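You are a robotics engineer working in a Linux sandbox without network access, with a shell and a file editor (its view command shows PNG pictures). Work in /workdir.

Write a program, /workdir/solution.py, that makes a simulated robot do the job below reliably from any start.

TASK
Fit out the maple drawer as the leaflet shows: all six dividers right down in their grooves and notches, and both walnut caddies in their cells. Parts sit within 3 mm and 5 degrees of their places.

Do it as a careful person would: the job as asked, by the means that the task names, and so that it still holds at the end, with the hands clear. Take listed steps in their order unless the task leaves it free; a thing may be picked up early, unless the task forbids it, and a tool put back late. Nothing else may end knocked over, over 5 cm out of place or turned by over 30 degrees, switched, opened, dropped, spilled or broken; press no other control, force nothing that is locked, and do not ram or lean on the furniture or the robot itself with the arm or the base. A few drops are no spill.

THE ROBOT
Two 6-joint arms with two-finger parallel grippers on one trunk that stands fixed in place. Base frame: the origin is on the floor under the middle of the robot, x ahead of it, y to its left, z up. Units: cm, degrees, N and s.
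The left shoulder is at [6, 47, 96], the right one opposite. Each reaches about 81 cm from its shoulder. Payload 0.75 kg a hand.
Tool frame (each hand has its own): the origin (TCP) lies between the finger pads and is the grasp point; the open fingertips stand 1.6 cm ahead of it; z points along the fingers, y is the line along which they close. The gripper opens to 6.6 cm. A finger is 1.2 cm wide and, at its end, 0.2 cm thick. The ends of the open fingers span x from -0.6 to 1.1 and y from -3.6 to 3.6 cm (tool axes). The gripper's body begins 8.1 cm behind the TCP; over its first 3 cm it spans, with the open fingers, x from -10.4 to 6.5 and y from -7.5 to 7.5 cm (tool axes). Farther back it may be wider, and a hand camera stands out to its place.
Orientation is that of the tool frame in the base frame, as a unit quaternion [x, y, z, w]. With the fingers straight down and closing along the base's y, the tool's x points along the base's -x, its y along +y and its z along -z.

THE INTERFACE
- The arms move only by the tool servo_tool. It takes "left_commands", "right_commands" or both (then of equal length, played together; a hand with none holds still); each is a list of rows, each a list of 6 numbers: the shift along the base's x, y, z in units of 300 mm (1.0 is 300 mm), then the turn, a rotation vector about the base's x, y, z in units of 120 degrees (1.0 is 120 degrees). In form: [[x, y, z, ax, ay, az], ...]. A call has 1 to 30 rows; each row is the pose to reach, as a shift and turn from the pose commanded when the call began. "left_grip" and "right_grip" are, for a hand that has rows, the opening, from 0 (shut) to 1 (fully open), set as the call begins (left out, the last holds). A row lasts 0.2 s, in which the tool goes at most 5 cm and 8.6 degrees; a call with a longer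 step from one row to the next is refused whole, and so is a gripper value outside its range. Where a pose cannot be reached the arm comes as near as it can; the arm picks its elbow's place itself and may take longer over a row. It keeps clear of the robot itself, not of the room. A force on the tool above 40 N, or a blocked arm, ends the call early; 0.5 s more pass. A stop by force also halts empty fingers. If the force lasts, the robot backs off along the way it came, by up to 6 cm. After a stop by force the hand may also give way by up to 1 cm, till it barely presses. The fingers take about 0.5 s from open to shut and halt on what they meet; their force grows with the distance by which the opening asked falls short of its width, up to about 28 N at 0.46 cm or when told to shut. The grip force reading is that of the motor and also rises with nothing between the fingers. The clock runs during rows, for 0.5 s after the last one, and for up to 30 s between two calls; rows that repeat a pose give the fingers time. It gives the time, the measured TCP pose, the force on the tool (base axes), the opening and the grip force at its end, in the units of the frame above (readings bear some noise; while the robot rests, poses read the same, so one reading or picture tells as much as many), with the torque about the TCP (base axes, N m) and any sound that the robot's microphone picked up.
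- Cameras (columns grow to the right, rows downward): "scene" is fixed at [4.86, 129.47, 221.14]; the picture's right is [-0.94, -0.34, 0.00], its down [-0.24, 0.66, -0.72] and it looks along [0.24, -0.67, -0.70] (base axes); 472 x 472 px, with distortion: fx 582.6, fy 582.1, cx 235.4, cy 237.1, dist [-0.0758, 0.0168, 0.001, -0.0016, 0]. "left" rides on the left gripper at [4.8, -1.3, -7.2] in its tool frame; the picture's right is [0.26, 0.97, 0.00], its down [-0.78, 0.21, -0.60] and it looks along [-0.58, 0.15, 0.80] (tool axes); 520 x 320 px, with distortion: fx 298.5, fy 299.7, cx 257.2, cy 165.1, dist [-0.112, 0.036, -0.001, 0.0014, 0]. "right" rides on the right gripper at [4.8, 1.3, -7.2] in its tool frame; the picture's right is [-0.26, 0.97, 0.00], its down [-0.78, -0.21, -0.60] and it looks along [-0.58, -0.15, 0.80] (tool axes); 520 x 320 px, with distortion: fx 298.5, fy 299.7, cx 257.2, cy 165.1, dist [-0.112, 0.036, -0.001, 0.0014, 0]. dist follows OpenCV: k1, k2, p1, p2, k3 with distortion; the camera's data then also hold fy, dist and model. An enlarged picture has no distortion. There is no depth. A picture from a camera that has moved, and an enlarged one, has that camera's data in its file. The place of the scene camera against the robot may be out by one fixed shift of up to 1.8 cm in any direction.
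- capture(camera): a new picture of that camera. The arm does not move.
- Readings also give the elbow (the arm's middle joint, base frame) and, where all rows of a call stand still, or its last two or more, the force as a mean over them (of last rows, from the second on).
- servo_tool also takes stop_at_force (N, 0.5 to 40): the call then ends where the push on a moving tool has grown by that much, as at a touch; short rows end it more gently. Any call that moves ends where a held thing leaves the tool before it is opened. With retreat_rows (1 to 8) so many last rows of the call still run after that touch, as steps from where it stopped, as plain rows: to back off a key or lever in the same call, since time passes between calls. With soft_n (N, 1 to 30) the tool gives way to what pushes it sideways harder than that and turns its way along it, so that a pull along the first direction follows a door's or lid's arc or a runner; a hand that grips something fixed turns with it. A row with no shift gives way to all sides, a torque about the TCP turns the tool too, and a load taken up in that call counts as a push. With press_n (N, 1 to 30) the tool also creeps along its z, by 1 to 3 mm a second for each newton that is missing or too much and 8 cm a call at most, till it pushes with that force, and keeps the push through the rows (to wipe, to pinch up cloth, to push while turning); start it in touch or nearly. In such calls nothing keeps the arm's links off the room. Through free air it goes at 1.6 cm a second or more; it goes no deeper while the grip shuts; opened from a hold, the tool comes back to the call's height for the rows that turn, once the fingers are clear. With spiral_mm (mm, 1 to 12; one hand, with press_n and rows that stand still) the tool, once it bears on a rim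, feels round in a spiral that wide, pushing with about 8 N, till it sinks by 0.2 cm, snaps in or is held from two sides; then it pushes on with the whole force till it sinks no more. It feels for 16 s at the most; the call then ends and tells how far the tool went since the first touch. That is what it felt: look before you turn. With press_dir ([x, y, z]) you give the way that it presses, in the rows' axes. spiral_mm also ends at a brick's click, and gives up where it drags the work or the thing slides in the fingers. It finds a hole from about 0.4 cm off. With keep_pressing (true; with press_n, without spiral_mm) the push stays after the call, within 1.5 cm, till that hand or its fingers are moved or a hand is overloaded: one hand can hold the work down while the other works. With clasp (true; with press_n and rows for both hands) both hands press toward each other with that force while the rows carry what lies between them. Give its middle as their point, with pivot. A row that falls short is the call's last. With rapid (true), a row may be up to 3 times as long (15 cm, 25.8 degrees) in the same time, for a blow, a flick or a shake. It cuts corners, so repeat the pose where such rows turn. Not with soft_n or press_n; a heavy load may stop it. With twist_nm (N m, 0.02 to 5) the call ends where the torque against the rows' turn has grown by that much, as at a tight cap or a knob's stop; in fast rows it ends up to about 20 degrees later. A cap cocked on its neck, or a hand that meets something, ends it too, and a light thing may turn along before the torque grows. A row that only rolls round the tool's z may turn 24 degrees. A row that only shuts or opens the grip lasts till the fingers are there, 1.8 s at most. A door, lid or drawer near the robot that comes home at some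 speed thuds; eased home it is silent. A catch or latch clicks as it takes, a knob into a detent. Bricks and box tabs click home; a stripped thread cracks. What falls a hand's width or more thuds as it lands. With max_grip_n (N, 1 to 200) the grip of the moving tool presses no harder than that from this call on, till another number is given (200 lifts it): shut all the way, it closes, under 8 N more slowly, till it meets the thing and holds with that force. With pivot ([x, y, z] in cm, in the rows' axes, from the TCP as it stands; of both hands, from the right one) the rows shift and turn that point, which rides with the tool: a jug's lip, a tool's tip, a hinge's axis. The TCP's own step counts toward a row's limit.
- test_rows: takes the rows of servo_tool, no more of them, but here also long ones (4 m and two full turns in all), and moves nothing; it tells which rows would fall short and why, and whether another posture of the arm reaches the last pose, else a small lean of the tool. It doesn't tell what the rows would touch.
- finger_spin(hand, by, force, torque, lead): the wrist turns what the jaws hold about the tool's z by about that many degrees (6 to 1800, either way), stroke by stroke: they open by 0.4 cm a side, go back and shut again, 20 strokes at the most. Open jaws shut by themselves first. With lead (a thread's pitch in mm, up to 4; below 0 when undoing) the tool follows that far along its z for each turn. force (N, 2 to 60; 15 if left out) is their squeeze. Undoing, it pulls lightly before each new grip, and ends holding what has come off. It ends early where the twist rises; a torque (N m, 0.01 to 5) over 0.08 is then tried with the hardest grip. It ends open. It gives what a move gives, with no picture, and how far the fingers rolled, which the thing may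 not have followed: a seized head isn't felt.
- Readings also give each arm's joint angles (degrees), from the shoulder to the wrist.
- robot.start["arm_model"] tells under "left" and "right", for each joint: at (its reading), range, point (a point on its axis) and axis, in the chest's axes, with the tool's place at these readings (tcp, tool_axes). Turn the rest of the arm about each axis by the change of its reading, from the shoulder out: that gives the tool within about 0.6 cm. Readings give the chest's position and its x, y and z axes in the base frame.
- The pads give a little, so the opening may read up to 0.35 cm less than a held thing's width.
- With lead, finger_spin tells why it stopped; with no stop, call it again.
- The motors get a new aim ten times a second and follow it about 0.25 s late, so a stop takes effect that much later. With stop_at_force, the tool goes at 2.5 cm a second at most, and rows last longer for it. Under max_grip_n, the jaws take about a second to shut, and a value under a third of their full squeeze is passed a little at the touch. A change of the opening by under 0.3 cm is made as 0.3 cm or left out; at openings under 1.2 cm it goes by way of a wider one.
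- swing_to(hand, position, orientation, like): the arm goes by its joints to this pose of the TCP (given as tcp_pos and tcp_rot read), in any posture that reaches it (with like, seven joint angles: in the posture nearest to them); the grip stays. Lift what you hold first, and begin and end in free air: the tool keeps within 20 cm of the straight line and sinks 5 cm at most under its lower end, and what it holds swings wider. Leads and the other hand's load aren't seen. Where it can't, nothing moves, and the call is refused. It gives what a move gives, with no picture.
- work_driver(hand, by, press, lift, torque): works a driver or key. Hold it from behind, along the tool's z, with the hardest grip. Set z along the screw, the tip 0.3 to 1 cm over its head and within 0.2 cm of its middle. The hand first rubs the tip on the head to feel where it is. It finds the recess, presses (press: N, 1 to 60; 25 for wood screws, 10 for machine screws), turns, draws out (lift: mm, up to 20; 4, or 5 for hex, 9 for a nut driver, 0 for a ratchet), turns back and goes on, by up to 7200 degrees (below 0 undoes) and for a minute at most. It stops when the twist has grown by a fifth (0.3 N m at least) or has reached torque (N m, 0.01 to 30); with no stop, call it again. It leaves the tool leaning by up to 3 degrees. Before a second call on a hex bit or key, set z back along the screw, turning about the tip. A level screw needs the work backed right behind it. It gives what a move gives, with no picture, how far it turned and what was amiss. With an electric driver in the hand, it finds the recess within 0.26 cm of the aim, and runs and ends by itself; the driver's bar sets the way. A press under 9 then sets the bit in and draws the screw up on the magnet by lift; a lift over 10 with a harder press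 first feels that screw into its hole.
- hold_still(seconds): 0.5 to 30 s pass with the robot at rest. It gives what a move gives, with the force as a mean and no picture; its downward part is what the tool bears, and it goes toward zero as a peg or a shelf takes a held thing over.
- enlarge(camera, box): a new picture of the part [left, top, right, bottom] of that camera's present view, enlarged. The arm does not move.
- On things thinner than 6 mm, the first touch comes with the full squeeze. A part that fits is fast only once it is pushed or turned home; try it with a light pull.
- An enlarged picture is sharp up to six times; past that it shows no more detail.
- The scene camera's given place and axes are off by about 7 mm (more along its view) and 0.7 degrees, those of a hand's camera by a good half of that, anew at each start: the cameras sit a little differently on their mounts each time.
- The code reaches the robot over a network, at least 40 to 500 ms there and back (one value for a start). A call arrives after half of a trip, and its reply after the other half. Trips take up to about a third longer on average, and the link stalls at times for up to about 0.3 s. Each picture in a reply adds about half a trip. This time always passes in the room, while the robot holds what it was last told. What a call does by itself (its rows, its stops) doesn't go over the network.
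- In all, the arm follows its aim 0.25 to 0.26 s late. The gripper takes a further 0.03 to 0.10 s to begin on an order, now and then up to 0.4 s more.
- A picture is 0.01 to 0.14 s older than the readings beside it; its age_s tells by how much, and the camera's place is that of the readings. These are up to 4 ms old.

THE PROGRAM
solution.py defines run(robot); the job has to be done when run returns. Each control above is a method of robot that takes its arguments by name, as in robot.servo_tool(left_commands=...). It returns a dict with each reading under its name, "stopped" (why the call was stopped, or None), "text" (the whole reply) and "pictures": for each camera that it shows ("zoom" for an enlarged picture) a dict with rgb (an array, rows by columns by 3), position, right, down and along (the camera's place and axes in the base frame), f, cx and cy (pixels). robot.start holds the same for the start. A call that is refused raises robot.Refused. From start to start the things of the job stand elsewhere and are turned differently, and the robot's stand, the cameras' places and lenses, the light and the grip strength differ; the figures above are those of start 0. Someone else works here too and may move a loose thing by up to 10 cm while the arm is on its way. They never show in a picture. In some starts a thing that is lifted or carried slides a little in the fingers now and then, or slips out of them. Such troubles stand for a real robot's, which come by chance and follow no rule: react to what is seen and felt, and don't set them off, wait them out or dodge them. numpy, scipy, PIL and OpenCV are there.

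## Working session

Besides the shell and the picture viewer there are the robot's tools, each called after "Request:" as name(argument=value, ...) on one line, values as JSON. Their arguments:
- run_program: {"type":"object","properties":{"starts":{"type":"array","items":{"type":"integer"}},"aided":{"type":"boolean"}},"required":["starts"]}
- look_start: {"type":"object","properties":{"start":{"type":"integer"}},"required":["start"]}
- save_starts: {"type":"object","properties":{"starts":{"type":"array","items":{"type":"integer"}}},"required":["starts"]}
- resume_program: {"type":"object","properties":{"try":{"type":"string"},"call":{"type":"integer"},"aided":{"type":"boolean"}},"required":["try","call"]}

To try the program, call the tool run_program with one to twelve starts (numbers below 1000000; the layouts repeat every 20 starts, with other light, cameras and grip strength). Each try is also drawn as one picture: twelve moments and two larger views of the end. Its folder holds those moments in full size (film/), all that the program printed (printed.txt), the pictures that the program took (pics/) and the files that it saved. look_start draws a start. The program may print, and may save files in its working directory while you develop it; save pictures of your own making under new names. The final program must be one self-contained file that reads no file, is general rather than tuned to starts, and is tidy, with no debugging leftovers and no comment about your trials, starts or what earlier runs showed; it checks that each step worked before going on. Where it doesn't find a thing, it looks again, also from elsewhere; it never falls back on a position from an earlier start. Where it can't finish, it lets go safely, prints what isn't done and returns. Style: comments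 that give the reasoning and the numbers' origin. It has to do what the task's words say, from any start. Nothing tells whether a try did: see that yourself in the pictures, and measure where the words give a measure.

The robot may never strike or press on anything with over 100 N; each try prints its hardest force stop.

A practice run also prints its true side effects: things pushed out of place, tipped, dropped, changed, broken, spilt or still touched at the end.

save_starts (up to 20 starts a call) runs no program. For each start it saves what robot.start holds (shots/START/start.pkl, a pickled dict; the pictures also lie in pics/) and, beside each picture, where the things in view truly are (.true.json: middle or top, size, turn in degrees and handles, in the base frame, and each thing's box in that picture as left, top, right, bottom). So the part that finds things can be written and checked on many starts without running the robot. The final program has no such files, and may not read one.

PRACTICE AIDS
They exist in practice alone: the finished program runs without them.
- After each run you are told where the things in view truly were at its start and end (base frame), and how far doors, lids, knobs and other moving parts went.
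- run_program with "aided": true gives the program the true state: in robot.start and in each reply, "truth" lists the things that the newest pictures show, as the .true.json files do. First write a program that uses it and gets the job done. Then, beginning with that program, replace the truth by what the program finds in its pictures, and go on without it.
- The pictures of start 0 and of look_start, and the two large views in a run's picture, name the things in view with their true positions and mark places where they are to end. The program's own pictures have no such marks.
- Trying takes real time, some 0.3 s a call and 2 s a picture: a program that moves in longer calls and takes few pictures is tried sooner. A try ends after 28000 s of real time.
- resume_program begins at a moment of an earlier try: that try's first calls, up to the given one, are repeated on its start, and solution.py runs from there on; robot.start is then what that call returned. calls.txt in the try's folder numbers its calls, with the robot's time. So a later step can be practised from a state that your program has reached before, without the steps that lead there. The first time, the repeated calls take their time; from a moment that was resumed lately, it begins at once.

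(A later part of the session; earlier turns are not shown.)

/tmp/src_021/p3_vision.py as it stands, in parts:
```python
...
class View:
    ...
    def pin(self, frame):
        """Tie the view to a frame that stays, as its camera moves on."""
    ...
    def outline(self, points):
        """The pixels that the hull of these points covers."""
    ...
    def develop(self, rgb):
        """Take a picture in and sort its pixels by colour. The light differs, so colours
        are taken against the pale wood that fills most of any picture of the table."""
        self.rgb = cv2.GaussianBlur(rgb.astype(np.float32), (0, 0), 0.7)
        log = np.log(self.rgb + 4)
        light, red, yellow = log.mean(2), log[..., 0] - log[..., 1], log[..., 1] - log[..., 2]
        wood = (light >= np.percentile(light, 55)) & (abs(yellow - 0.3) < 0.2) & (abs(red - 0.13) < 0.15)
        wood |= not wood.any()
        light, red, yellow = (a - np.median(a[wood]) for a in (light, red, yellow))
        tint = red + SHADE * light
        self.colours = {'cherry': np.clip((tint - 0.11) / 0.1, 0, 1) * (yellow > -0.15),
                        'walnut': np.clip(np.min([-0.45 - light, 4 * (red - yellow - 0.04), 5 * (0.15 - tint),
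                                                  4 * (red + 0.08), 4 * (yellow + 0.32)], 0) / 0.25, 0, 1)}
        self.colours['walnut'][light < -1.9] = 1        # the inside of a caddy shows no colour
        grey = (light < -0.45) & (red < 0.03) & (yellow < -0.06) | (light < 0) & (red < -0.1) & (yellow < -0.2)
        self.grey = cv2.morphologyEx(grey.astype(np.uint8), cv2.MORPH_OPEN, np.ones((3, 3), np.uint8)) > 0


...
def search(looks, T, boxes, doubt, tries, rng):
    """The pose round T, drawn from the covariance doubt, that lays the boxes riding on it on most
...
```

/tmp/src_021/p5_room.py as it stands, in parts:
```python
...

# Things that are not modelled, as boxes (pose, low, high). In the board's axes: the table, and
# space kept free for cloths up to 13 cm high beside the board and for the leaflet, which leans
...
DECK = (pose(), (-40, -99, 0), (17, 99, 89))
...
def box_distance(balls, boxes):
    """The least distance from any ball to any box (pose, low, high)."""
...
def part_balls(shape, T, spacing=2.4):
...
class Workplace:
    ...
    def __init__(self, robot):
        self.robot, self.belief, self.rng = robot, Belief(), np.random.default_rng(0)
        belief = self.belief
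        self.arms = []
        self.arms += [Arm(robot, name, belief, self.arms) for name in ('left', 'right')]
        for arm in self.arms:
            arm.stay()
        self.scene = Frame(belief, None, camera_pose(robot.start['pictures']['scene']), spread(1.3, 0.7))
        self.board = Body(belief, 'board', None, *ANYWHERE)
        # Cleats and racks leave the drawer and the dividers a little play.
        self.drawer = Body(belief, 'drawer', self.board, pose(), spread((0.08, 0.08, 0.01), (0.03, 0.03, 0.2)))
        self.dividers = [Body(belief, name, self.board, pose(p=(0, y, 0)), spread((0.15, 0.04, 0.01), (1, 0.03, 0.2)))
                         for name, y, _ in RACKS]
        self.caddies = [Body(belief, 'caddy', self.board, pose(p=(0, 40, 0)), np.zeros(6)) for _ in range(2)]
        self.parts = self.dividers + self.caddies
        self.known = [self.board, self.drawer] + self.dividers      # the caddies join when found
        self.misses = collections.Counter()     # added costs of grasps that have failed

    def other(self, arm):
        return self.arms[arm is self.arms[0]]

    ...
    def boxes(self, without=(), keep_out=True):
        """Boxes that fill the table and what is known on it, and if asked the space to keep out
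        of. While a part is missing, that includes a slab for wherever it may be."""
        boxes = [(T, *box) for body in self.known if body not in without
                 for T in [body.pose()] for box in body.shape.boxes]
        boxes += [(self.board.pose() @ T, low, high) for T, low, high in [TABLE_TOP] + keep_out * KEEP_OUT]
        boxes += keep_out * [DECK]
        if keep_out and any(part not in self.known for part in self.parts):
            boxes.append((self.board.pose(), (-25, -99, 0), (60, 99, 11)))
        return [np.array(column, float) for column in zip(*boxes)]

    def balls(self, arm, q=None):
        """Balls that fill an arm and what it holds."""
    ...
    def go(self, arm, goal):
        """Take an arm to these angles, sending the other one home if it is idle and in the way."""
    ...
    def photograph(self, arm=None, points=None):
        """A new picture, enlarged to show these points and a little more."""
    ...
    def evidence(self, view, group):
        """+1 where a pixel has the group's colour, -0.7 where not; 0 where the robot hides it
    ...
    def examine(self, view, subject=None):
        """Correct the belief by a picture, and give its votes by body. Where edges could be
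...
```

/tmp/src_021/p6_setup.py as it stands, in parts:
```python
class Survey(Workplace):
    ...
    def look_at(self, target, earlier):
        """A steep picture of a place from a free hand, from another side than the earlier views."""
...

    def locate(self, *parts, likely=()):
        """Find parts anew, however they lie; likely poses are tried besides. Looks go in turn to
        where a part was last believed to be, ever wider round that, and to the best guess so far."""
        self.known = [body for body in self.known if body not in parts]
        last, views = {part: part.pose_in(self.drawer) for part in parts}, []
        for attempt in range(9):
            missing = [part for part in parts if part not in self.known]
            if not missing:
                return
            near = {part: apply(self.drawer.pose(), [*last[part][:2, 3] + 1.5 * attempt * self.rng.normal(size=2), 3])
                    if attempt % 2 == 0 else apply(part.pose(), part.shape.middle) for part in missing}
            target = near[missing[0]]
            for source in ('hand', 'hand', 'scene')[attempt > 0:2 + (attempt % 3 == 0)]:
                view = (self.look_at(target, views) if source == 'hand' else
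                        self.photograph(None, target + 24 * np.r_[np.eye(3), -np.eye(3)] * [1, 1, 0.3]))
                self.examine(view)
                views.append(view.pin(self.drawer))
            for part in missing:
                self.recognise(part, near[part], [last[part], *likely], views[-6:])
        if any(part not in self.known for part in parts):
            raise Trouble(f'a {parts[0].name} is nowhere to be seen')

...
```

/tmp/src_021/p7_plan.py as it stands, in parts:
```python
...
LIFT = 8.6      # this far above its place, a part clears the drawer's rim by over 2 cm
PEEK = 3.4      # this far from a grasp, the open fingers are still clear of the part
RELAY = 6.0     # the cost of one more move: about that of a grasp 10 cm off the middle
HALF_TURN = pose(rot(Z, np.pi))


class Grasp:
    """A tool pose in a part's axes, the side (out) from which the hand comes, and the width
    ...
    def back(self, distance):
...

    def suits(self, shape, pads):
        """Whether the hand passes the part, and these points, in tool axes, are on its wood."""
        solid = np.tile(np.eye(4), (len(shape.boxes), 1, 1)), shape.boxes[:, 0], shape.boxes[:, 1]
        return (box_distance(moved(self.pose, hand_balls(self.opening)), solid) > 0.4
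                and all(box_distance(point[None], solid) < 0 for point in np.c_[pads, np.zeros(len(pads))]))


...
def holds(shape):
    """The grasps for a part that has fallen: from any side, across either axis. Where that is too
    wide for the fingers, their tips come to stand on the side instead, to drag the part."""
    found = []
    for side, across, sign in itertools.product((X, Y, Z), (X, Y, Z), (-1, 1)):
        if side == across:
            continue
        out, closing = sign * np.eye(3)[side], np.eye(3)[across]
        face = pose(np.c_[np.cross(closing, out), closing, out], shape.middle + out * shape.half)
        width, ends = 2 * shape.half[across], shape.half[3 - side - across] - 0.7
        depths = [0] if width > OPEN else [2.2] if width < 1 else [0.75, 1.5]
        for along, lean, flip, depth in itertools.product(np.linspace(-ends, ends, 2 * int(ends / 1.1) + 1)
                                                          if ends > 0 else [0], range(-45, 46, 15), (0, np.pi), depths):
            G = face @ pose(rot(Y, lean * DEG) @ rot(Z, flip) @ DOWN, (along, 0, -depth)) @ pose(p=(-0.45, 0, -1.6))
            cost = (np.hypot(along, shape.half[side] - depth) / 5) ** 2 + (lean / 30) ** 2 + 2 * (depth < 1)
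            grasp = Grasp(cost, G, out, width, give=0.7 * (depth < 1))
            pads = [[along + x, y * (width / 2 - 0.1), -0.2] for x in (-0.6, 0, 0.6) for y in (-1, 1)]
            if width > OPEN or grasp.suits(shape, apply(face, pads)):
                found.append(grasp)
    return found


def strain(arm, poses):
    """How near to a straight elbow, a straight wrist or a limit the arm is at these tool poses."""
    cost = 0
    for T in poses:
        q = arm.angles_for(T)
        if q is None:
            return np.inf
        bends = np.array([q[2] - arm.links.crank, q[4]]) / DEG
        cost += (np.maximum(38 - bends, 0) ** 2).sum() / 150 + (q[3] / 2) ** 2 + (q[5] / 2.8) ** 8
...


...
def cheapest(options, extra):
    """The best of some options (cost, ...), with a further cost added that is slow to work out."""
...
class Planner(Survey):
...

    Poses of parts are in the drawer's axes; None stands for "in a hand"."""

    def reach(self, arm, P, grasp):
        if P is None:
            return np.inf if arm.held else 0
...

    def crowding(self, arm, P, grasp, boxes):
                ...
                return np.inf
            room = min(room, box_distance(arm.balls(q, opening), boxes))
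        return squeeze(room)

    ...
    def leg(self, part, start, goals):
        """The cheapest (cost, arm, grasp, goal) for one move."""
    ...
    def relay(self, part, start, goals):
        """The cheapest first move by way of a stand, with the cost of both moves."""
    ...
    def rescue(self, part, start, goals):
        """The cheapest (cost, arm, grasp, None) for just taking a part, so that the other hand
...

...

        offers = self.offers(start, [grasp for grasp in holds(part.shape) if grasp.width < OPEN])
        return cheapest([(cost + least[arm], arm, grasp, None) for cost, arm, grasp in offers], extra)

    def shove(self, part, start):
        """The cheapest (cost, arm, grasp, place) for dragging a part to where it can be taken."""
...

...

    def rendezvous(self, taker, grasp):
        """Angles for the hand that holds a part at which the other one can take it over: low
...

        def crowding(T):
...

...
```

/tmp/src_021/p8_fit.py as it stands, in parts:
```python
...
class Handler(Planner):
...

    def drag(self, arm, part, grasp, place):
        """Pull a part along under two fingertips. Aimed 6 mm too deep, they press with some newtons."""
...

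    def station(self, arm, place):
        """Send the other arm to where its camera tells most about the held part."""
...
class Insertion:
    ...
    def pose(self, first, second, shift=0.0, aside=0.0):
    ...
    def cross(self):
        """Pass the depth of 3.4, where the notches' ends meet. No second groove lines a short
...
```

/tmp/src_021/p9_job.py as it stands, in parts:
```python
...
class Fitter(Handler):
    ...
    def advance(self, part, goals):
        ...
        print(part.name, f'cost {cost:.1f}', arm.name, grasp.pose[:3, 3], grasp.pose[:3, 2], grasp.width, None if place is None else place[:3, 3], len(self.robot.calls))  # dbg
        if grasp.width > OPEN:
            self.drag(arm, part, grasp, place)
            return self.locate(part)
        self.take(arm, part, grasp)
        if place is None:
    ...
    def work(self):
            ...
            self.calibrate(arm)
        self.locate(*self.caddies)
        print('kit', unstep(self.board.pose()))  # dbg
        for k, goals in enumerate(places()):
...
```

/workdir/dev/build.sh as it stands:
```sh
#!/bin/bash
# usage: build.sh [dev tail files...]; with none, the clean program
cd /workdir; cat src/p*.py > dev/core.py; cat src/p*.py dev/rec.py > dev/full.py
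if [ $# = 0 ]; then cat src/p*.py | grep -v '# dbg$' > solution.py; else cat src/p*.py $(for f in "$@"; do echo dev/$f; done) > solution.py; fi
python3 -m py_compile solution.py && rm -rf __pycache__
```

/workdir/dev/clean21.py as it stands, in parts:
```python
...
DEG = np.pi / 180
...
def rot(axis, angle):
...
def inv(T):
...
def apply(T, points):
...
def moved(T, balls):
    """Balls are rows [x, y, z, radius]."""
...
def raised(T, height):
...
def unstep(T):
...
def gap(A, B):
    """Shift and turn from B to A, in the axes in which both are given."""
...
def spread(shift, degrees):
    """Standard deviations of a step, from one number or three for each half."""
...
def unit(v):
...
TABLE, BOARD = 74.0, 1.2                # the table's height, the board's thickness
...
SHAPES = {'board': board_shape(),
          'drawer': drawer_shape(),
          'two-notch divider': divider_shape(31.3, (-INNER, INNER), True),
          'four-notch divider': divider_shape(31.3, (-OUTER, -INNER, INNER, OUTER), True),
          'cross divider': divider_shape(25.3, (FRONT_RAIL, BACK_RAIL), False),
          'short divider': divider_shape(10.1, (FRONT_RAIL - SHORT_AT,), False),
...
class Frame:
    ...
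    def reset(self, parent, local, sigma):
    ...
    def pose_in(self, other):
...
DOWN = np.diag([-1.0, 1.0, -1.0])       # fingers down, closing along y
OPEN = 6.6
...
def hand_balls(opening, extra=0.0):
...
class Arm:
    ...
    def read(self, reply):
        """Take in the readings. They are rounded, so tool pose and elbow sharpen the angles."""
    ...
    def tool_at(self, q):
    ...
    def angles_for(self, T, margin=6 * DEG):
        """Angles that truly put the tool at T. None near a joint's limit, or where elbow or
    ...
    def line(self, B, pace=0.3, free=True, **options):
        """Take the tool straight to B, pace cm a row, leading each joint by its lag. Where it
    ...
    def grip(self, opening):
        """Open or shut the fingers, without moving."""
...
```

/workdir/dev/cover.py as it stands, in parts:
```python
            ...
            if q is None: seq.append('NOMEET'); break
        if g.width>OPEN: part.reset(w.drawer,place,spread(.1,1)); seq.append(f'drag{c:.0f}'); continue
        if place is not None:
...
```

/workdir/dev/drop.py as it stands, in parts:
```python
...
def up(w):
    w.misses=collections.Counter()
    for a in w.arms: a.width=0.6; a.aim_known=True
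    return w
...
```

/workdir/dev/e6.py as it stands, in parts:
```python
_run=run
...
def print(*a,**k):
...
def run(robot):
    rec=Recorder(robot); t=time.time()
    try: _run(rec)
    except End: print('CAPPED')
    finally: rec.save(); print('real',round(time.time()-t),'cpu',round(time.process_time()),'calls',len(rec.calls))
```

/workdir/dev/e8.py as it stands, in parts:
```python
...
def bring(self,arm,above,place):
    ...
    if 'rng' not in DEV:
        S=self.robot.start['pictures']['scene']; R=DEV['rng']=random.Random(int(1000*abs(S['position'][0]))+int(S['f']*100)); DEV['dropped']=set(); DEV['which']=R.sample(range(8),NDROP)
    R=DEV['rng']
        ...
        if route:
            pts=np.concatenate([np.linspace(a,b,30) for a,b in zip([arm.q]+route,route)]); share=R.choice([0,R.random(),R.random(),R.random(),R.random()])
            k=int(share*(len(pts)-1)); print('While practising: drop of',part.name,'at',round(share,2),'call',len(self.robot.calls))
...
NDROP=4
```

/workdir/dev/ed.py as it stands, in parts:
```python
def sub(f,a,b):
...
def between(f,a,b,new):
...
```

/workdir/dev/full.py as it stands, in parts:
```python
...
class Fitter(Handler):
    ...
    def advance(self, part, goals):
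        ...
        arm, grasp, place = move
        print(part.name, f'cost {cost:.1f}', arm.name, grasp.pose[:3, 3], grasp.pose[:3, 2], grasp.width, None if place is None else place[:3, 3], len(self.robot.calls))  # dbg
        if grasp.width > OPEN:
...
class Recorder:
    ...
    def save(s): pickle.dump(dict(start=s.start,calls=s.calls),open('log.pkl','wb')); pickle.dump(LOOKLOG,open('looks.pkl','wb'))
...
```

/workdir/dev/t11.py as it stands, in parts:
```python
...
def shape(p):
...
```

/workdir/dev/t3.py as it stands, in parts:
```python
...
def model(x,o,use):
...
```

View /tmp/m.png

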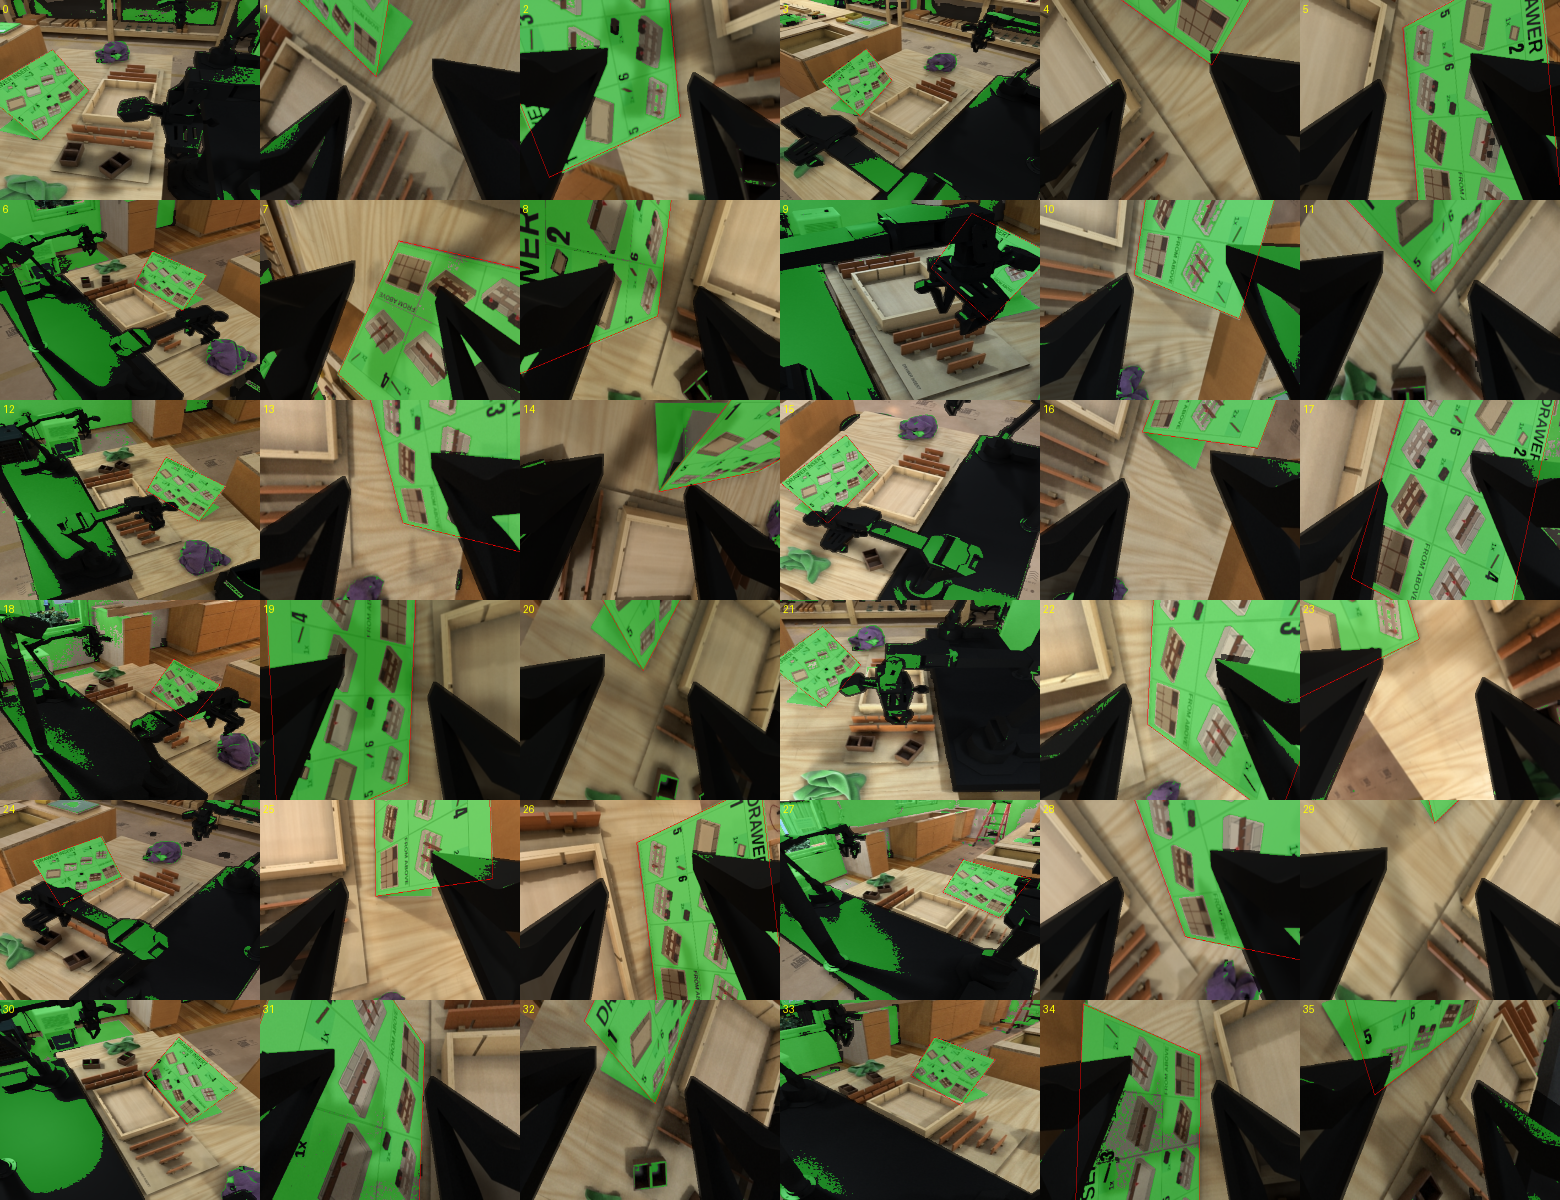

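```bash
cd /workdir/dev; python3 - <<'E'
from ed import *
sub('p3_vision.py',"""                                                  4 * (red + 0.08), 4 * (yellow + 0.32)], 0) / 0.25, 0, 1)}
""","""                                                  4 * (red + 0.08), 4 * (yellow + 0.32)], 0) / 0.25, 0, 1),
                        'paper': (yellow < -0.13) & (light > -0.7) & (abs(red + 0.1) < 0.15)}
""")
between('p5_room.py','# Things that are not modelled','DECK =','''# The leaflet is a sheet that leans back on a flat foot; its origin is under its front edge.
LEANING = pose(rot(Y, 30 * DEG))
LEAFLET = [apply(LEANING, list(itertools.product((0, 0.2), (-21, 21), (0, 30.5)))),
           np.array(list(itertools.product((0, 19.3), (-21, 21), (0, 0.2))))]

# Boxes (pose, low, high) for what has no model. In the board's axes: the table, and space for
# the cloths, up to 13 cm high, beside the board. On the robot's base: its own deck.
TABLE_TOP = (pose(), (-25, -99, -9), (60, 99, -BOARD))
CLOTHS = [(pose(), (-25, -99, 0), (60, -47, 13)), (pose(), (-25, 51, 0), (60, 99, 8))]
''')
sub('p5_room.py',"""        self.misses = collections.Counter()     # added costs of grasps that have failed
""","""        self.misses = collections.Counter()     # added costs of grasps that have failed
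        # Until it is found, the leaflet may stand anywhere behind the board.
        self.leaflet = (pose(p=(17, 0, -BOARD)) @ LEANING, (0, -38, 0), (30, 38, 36))
""")
between('p5_room.py','        boxes += [(self.board.pose() @ T, low, high) for T, low, high in [TABLE_TOP]','        if keep_out and any','''        on_board = [TABLE_TOP, self.leaflet, *CLOTHS] if keep_out else [TABLE_TOP]
        boxes += [DECK] + [(self.board.pose() @ T, low, high) for T, low, high in on_board]
''')
sub('p6_setup.py','''    def locate(self, *parts''','''    def find_leaflet(self):
        """Narrow the space kept free for the leaflet down to where it stands, with 1 cm to
        spare. It is white on the wood, but for its pictures, which cover a quarter of it."""
        behind, views = pose(p=(23, 0, -BOARD)), [self.photograph().pin(self.drawer)]
        for side in (-1, 1):
            view = self.look_at(apply(self.board.pose() @ behind, (3, 14 * side, 6)), views)
            self.examine(view)
            views.append(view.pin(self.drawer))
        looks = [(view, np.where(view.colours['paper'], 1, -0.7 * ~view.hidden)) for view in views]
        doubt = np.diag(spread((3, 10, 0), (0, 0, 12)) ** 2)
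        T = search(looks, self.board.pose() @ behind, LEAFLET, doubt, 6000, self.rng)
        sheet = np.concatenate([evidence[view.outline(apply(T, LEAFLET[0]))] for view, evidence in looks])
        print('leaflet', unstep(inv(self.board.pose()) @ T @ pose(p=(9.65, 0, 0))) * [1, 1, 1, 57.3, 57.3, 57.3], (sheet > 0).sum() / (sheet < 0).sum())  # dbg
        if (sheet > 0).sum() > 1.5 * (sheet < 0).sum():
            self.leaflet = (inv(self.board.pose()) @ T @ LEANING, (-1, -22, 0), (30, 22, 32))

    def locate(self, *parts''')
sub('p9_job.py','''        self.locate(*self.caddies)
''','''        self.find_leaflet()
        self.locate(*self.caddies)
''')

# planning
sub('p7_plan.py','''    def suits(self, shape, pads):
        """Whether the hand passes the part, and these points, in tool axes, are on its wood."""
        solid = np.tile(np.eye(4), (len(shape.boxes), 1, 1)), shape.boxes[:, 0], shape.boxes[:, 1]
        return (box_distance(moved(self.pose, hand_balls(self.opening)), solid) > 0.4
                and all(box_distance(point[None], solid) < 0 for point in np.c_[pads, np.zeros(len(pads))]))
''','''    def suits(self, shape, pads=()):
        """Whether the hand passes the part, and these points, in the part's axes, are on its wood."""
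        solid = np.tile(np.eye(4), (len(shape.boxes), 1, 1)), shape.boxes[:, 0], shape.boxes[:, 1]
        return (box_distance(moved(self.pose, hand_balls(self.opening)), solid) > 0.4
                and all(box_distance(np.array([[*point, 0]]), solid) < 0 for point in pads))


class Poke(Grasp):
    """Shut fingers that come down behind a part to push it."""

    def __init__(self, cost, pose, out):
        super().__init__(cost, pose, out, 0.0, give=0.7)
        self.opening = 0.0

    def way(self):
        return [(self.back(self.give), 0.0), (self.back(PEEK), 0.0), (self.back(LIFT), OPEN)]
''')
between('p7_plan.py','''    """The grasps for a part that has fallen''','def strain','''    """The grasps for a part that has fallen: from any side, across an axis that fits the fingers."""
    found = []
    for side, across, sign in itertools.product((X, Y, Z), (X, Y, Z), (-1, 1)):
        width = 2 * shape.half[across]
        if side == across or width > OPEN:
            continue
        out, closing = sign * np.eye(3)[side], np.eye(3)[across]
        face = pose(np.c_[np.cross(closing, out), closing, out], shape.middle + out * shape.half)
        ends = shape.half[3 - side - across] - 0.7
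        spots = np.linspace(-ends, ends, 2 * int(ends / 1.1) + 1) if ends > 0 else [0]
        depths = [2.2] if width < 1 else [0.75, 1.5]
        for along, lean, flip, depth in itertools.product(spots, range(-45, 46, 15), (0, np.pi), depths):
            G = face @ pose(rot(Y, lean * DEG) @ rot(Z, flip) @ DOWN, (along, 0, -depth)) @ FROM_TIPS
            cost = (np.hypot(along, shape.half[side] - depth) / 5) ** 2 + (lean / 30) ** 2 + 2 * (depth < 1)
            grasp = Grasp(cost, G, out, width, give=0.7 * (depth < 1))
            pads = [[along + x, y * (width / 2 - 0.1), -0.2] for x in (-0.6, 0, 0.6) for y in (-1, 1)]
            if grasp.suits(shape, apply(face, pads)):
                found.append(grasp)
    return found


def pokes(shape, P, side):
    """The pokes at the middle of one side of a part that lies at P, leaning any way."""
    found, way = [], -unit(P[:3, :3] @ side * [1, 1, 0])
    spot = apply(P, shape.middle + side * shape.half) - (0, 0, 0.25)
    leans = [(0, 0)] + list(itertools.product((20, 40), range(0, 360, 45)))
    for (lean, towards), turn in itertools.product(leans, range(0, 360, 90)):
        R = rot(Z, np.arctan2(way[Y], way[X]) + towards * DEG) @ rot(Y, lean * DEG) @ rot(Z, (turn - towards) * DEG)
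        behind = (Poke((lean / 30) ** 2 + short, inv(P) @ pose(R @ DOWN, spot - short * way) @ FROM_TIPS, P[Z, :3])
                  for short in (1.0, 1.5, 2.0, 2.5, 3.0))
        found += itertools.islice((poke for poke in behind if poke.suits(shape)), 1)
    return found


''')
sub('p7_plan.py',"HALF_TURN = pose(rot(Z, np.pi))\n","HALF_TURN = pose(rot(Z, np.pi))\nFROM_TIPS = pose(p=(-0.45, 0, -1.6))        # the tool's origin, from between the fingers' ends\n")
sub('p7_plan.py','''    Poses of parts are in the drawer's axes; None stands for "in a hand"."""
''','''    Poses of parts are in the drawer's axes; None stands for "in a hand"."""

    daring = 0.0    # how much of the clearance is given up, where nothing else gets at a part
''')
sub('p7_plan.py','room = min(room, box_distance(arm.balls(q, opening), boxes))','room = min(room, box_distance(arm.balls(q, opening), boxes) + self.daring)')
sub('p7_plan.py','''        offers = self.offers(start, [grasp for grasp in holds(part.shape) if grasp.width < OPEN])
''','''        offers = self.offers(start, holds(part.shape))
''')
between('p7_plan.py','    def shove(self','    def rendezvous','''    def slides(self, part, start, way):
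        """Where a push along a way may take a part: until it runs into something, or towards
        the table's edges. It may graze what it leans on."""
        K, boxes = self.drawer.pose(), self.boxes(without=[part])
        board, first = SHAPES['board'].high[:2] - 1, apply(start, part.shape.middle)[:2]
        room = lambda P: box_distance(part_balls(part.shape, K @ raised(P, 0.2), 0.8), boxes)
        least = min(room(start), 0) - 0.3
        for gone in range(1, 19):
            P = pose(p=gone * way) @ start
            if room(P) < least or (abs(first + gone * way[:2]) > np.maximum(board, abs(first))).any():
                return
            if gone % 3 == 0:
                yield gone, P

    def shove(self, part, start, blindly=False):
        """The cheapest (cost, arm, poke, place) for pushing a part to where it can be taken.
        Blindly, any push will do, in the hope that the part comes to lie better."""
        boxes, options = self.boxes(without=[part]), []
        grasps = [grasp for grasp in holds(part.shape) if (start[:3, :3] @ grasp.out)[Z] > 0.2]
        for side in np.r_[np.eye(3), -np.eye(3)]:
            way = -start[:3, :3] @ side
            offers = self.offers(start, pokes(part.shape, start, side)) if abs(way[Z]) < 0.6 else []
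            offers = [(cost + self.crowding(arm, start, poke, boxes), arm, poke) for cost, arm, poke in offers]
            offers = [offer for offer in offers if offer[0] < np.inf]
            for gone, place in self.slides(part, start, unit(way * [1, 1, 0])) if offers else ():
                ease = (10 * self.rng.random() if blindly else
                        cheapest(self.offers(place, grasps), lambda arm, grasp: self.crowding(arm, place, grasp, boxes))[0])
                options += [(cost + gone / 3 + ease, arm, poke, place) for cost, arm, poke in offers]

        def on_the_way(arm, poke, place):
            return max(self.crowding(arm, P, poke, boxes) for P in np.linspace(start, place, 9))
        return cheapest(options, on_the_way)

    def plan(self, part, goals):
        """The next move towards one of the goals, as (cost, arm, grasp, place). A part that is
        hemmed in is pushed free, and failing that the fingers may brush past things."""
        start = None if any(arm.held for arm in self.arms) else part.pose_in(self.drawer)
        for self.daring in (0.0, 0.3, 0.6):
            best = self.leg(part, start, goals)
            if best[0] > RELAY:
                best = min(best, self.relay(part, start, goals), key=lambda option: option[0])
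            if best[0] == np.inf:
                best = self.rescue(part, start, goals)
            if best[0] == np.inf and start is not None:
                best = self.shove(part, start)
            if best[0] < np.inf:
                return best
        return best if start is None else self.shove(part, start, blindly=True)

''')
between('p8_fit.py','    def drag(self','    def station','''    def push(self, arm, part, poke, place):
        """Set the shut fingers down behind a part and push it along. They back off before they
        rise, or they would lift it."""
        self.go(arm, arm.angles_for(part.pose() @ poke.back(LIFT)))
        self.examine(self.photograph(arm), part)
        start, end = part.pose() @ poke.pose, self.drawer.pose() @ place @ poke.pose
        arm.grip(0)
        try:
            if arm.line(start, 0.5, free=False, stop_at_force=15):
                arm.line(end, 0.5, free=False, stop_at_force=15)
                arm.line(pose(p=0.8 * unit(gap(start, end)[:3])) @ arm.tool_at(arm.goal), 0.4, free=False)
        finally:
            arm.line(raised(arm.tool_at(arm.goal), LIFT), 0.9)
            arm.grip(OPEN)

''')
sub('p9_job.py','''        if grasp.width > OPEN:
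            self.drag(arm, part, grasp, place)
            return self.locate(part)
''','''        if isinstance(grasp, Poke):
            self.push(arm, part, grasp, place)
            return self.locate(part, likely=[place])
''')
E
./build.sh rec.py e6.py; cp clean21.py ../solution.py
python3 - <<'E'
s=open('cover.py').read()
s=s.replace("if g.width>OPEN: part.reset(w.drawer,place,spread(.1,1)); seq.append(f'drag{c:.0f}'); continue","if w.daring: seq.append(f'!{w.daring}')\n        if isinstance(g,Poke): seq.append(f'push{c:.0f}:{np.round(place[:2,3]-part.pose_in(w.drawer)[:2,3])}'); part.reset(w.drawer,place,spread(.1,1)); continue")
open('cover.py','w').write(s)
s=open('drop.py').read()
s=s.replace("    w.misses=collections.Counter()\n","    w.misses=collections.Counter(); w.leaflet=(pose(rot(Z,-9*DEG),(23,5.7,-BOARD))@LEANING,(-1,-22,0),(30,22,32))\n")
open('drop.py','w').write(s)
E
(python3 cover.py /tmp/drops1.pkl /tmp/c2a.pkl 1 5 11 15 28 68 75 78 85 > /tmp/c2a.txt 2>&1 &) ; timeout 560 python3 cover.py /tmp/drops1.pkl /tmp/c2b.pkl 89 129 133 145 164 189 203 214; cat /tmp/c2a.txt
```

```text
   rendezvous 4.078726873318938 2536 [41.73 -9.3  92.08]
   rendezvous 4.123241118054319 2307 [43.78 -5.91 91.57]
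89 014_start20 5 [ -4.5  -19.21   1.41] [-63.  -0.  -4.] push8:[-9.  1.] hold5.0/22 hold0.6/0 in0 13s
   rendezvous 3.2381734664855726 2470 [40.52  1.05 87.33]
129 014_start31 0 [ 1.94 24.25  2.34] [28.  0.  0.] hold5.0/14 in0 24s
   rendezvous 3.2424077480764932 2528 [40.52  1.05 87.33]
133 014_start31 0 [ 3.9  18.13  2.42] [23.  0.  1.] !0.3 hold5.0/13 in0 42s
   rendezvous 3.5632148128441323 2793 [40.83  3.89 88.27]
145 014_start31 1 [ 0.14 18.93  1.23] [68.  0.  0.] push14:[9. 0.] hold5.0/5 in0 14s
   rendezvous 3.6576541442228914 3950 [38.95 -2.05 88.46]
164 014_start31 2 [  1.31 -18.29   2.14] [-39.   0.   0.] push11:[9. 0.] hold5.0/6 in0 141s
   rendezvous 6.988448062990686 4072 [ 30.08 -13.23  96.58]
   rendezvous 7.390794639016114 2952 [27.24 -6.8  99.91]
189 014_start31 3 [  1.74 -18.13   2.25] [-33.   0.   0.] push12:[9. 0.] hold0.6/18 hold0.6/0 in0 13s
   rendezvous 3.5898931854831484 4113 [ 31.64 -17.06  87.  ]
203 014_start31 4 [  5.23 -19.91   1.06] [72. -0. -0.] !0.6 push11:[ 9. -0.] !0.3 push13:[-0. -6.] !0.3 hold5.0/4 in1 91s
   rendezvous 3.4343315875760587 4038 [ 34.73 -10.61  86.24]
214 014_start31 5 [ -0.14 -31.     1.1 ] [-109.   -0.   -3.] !0.3 hold5.0/23 stand9 in0 13s
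1 014_start20 0 [ 7.84 19.06  0.93] [-76.   0.  -1.] NONE 23s
5 014_start20 0 [ 9.   20.09  1.84] [-50.   0.   0.] NONE 18s
11 014_start20 0 [ 27.96 -11.26  -0.9 ] [ 90.  -0. -75.] NONE 15s
   rendezvous 3.6523701215423405 2278 [55.62  5.46 87.59]
15 014_start20 0 [7.89 9.41 0.9 ] [86.  2.  1.] !0.6 hold5.0/15 in7 24s
   rendezvous 4.576995093316563 2078 [48.65  9.5  90.98]
28 014_start20 1 [ 1.35 18.84  2.22] [35.  0. -3.] !0.3 hold0.6/15 in1 8s
68 014_start20 4 [-9.22 -1.51  4.54] [  80.  -42. -134.] NONE 10s
75 014_start20 4 [-6.7   8.85  4.23] [-75. -34. -25.] NONE 13s
78 014_start20 4 [  0.34 -19.19   2.49] [-15.  -0. -21.] !0.6 push15:[ 3. -1.] !0.6 push8:[-1. -3.] stand14 in2 22s
   rendezvous 3.8279301481690853 2550 [47.45 -6.45 87.14]
85 014_start20 5 [ -0.87 -35.07   1.34] [-65.  -0.   1.] !0.3 push9:[-12.  -0.] push8:[-0.  3.] hold5.0/22 stand12 in3 30s
```

```bash
cd /workdir/dev; python3 - <<'E'
from ed import *
sub('p7_plan.py','''                options += [(cost + gone / 3 + ease, arm, poke, place) for cost, arm, poke in offers]
''','''                options += [(cost + gone / 3 + ease, arm, poke, place) for cost, arm, poke in offers]
                if ease < RELAY and not blindly:
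                    break
''')
sub('p8_fit.py','''                arm.line(end, 0.5, free=False, stop_at_force=15)
''','''                if arm.line(end, 0.5, free=False, stop_at_force=15):
                    part.reset(self.drawer, place, spread(1, 5))
''')
sub('p9_job.py','return self.locate(part, likely=[place])','return self.locate(part)')
sub('p9_job.py',"""grasp.width, None if place is None else place[:3, 3], len(self.robot.calls))""","""grasp.width, None if place is None else place[:3, 3], 'from', part.pose_in(self.drawer)[:3, 3], 'daring', self.daring, len(self.robot.calls))""")
s=open('e8.py').read()
s=s.replace("share=R.choice([0,R.random(),R.random(),R.random(),R.random()])","share=R.uniform(0.03,0.4)")
s=s.replace("R.sample(range(8),NDROP)","R.sample(range(6),3)+[R.choice([6,7])]")
open('e8b.py','w').write(s)
s=open('e6.py').read()
s=s.replace("    try: _run(rec)","    try: _run(rec)\n    except Exception: import traceback; builtins.print(traceback.format_exc()); raise").replace("finally: rec.save(); ","finally: ")
open('e6.py','w').write(s)
E
./build.sh rec.py e6.py e8b.py; cp -r ../src /tmp/src_023; cp full.py full23.py
```

```text
(no output)
```

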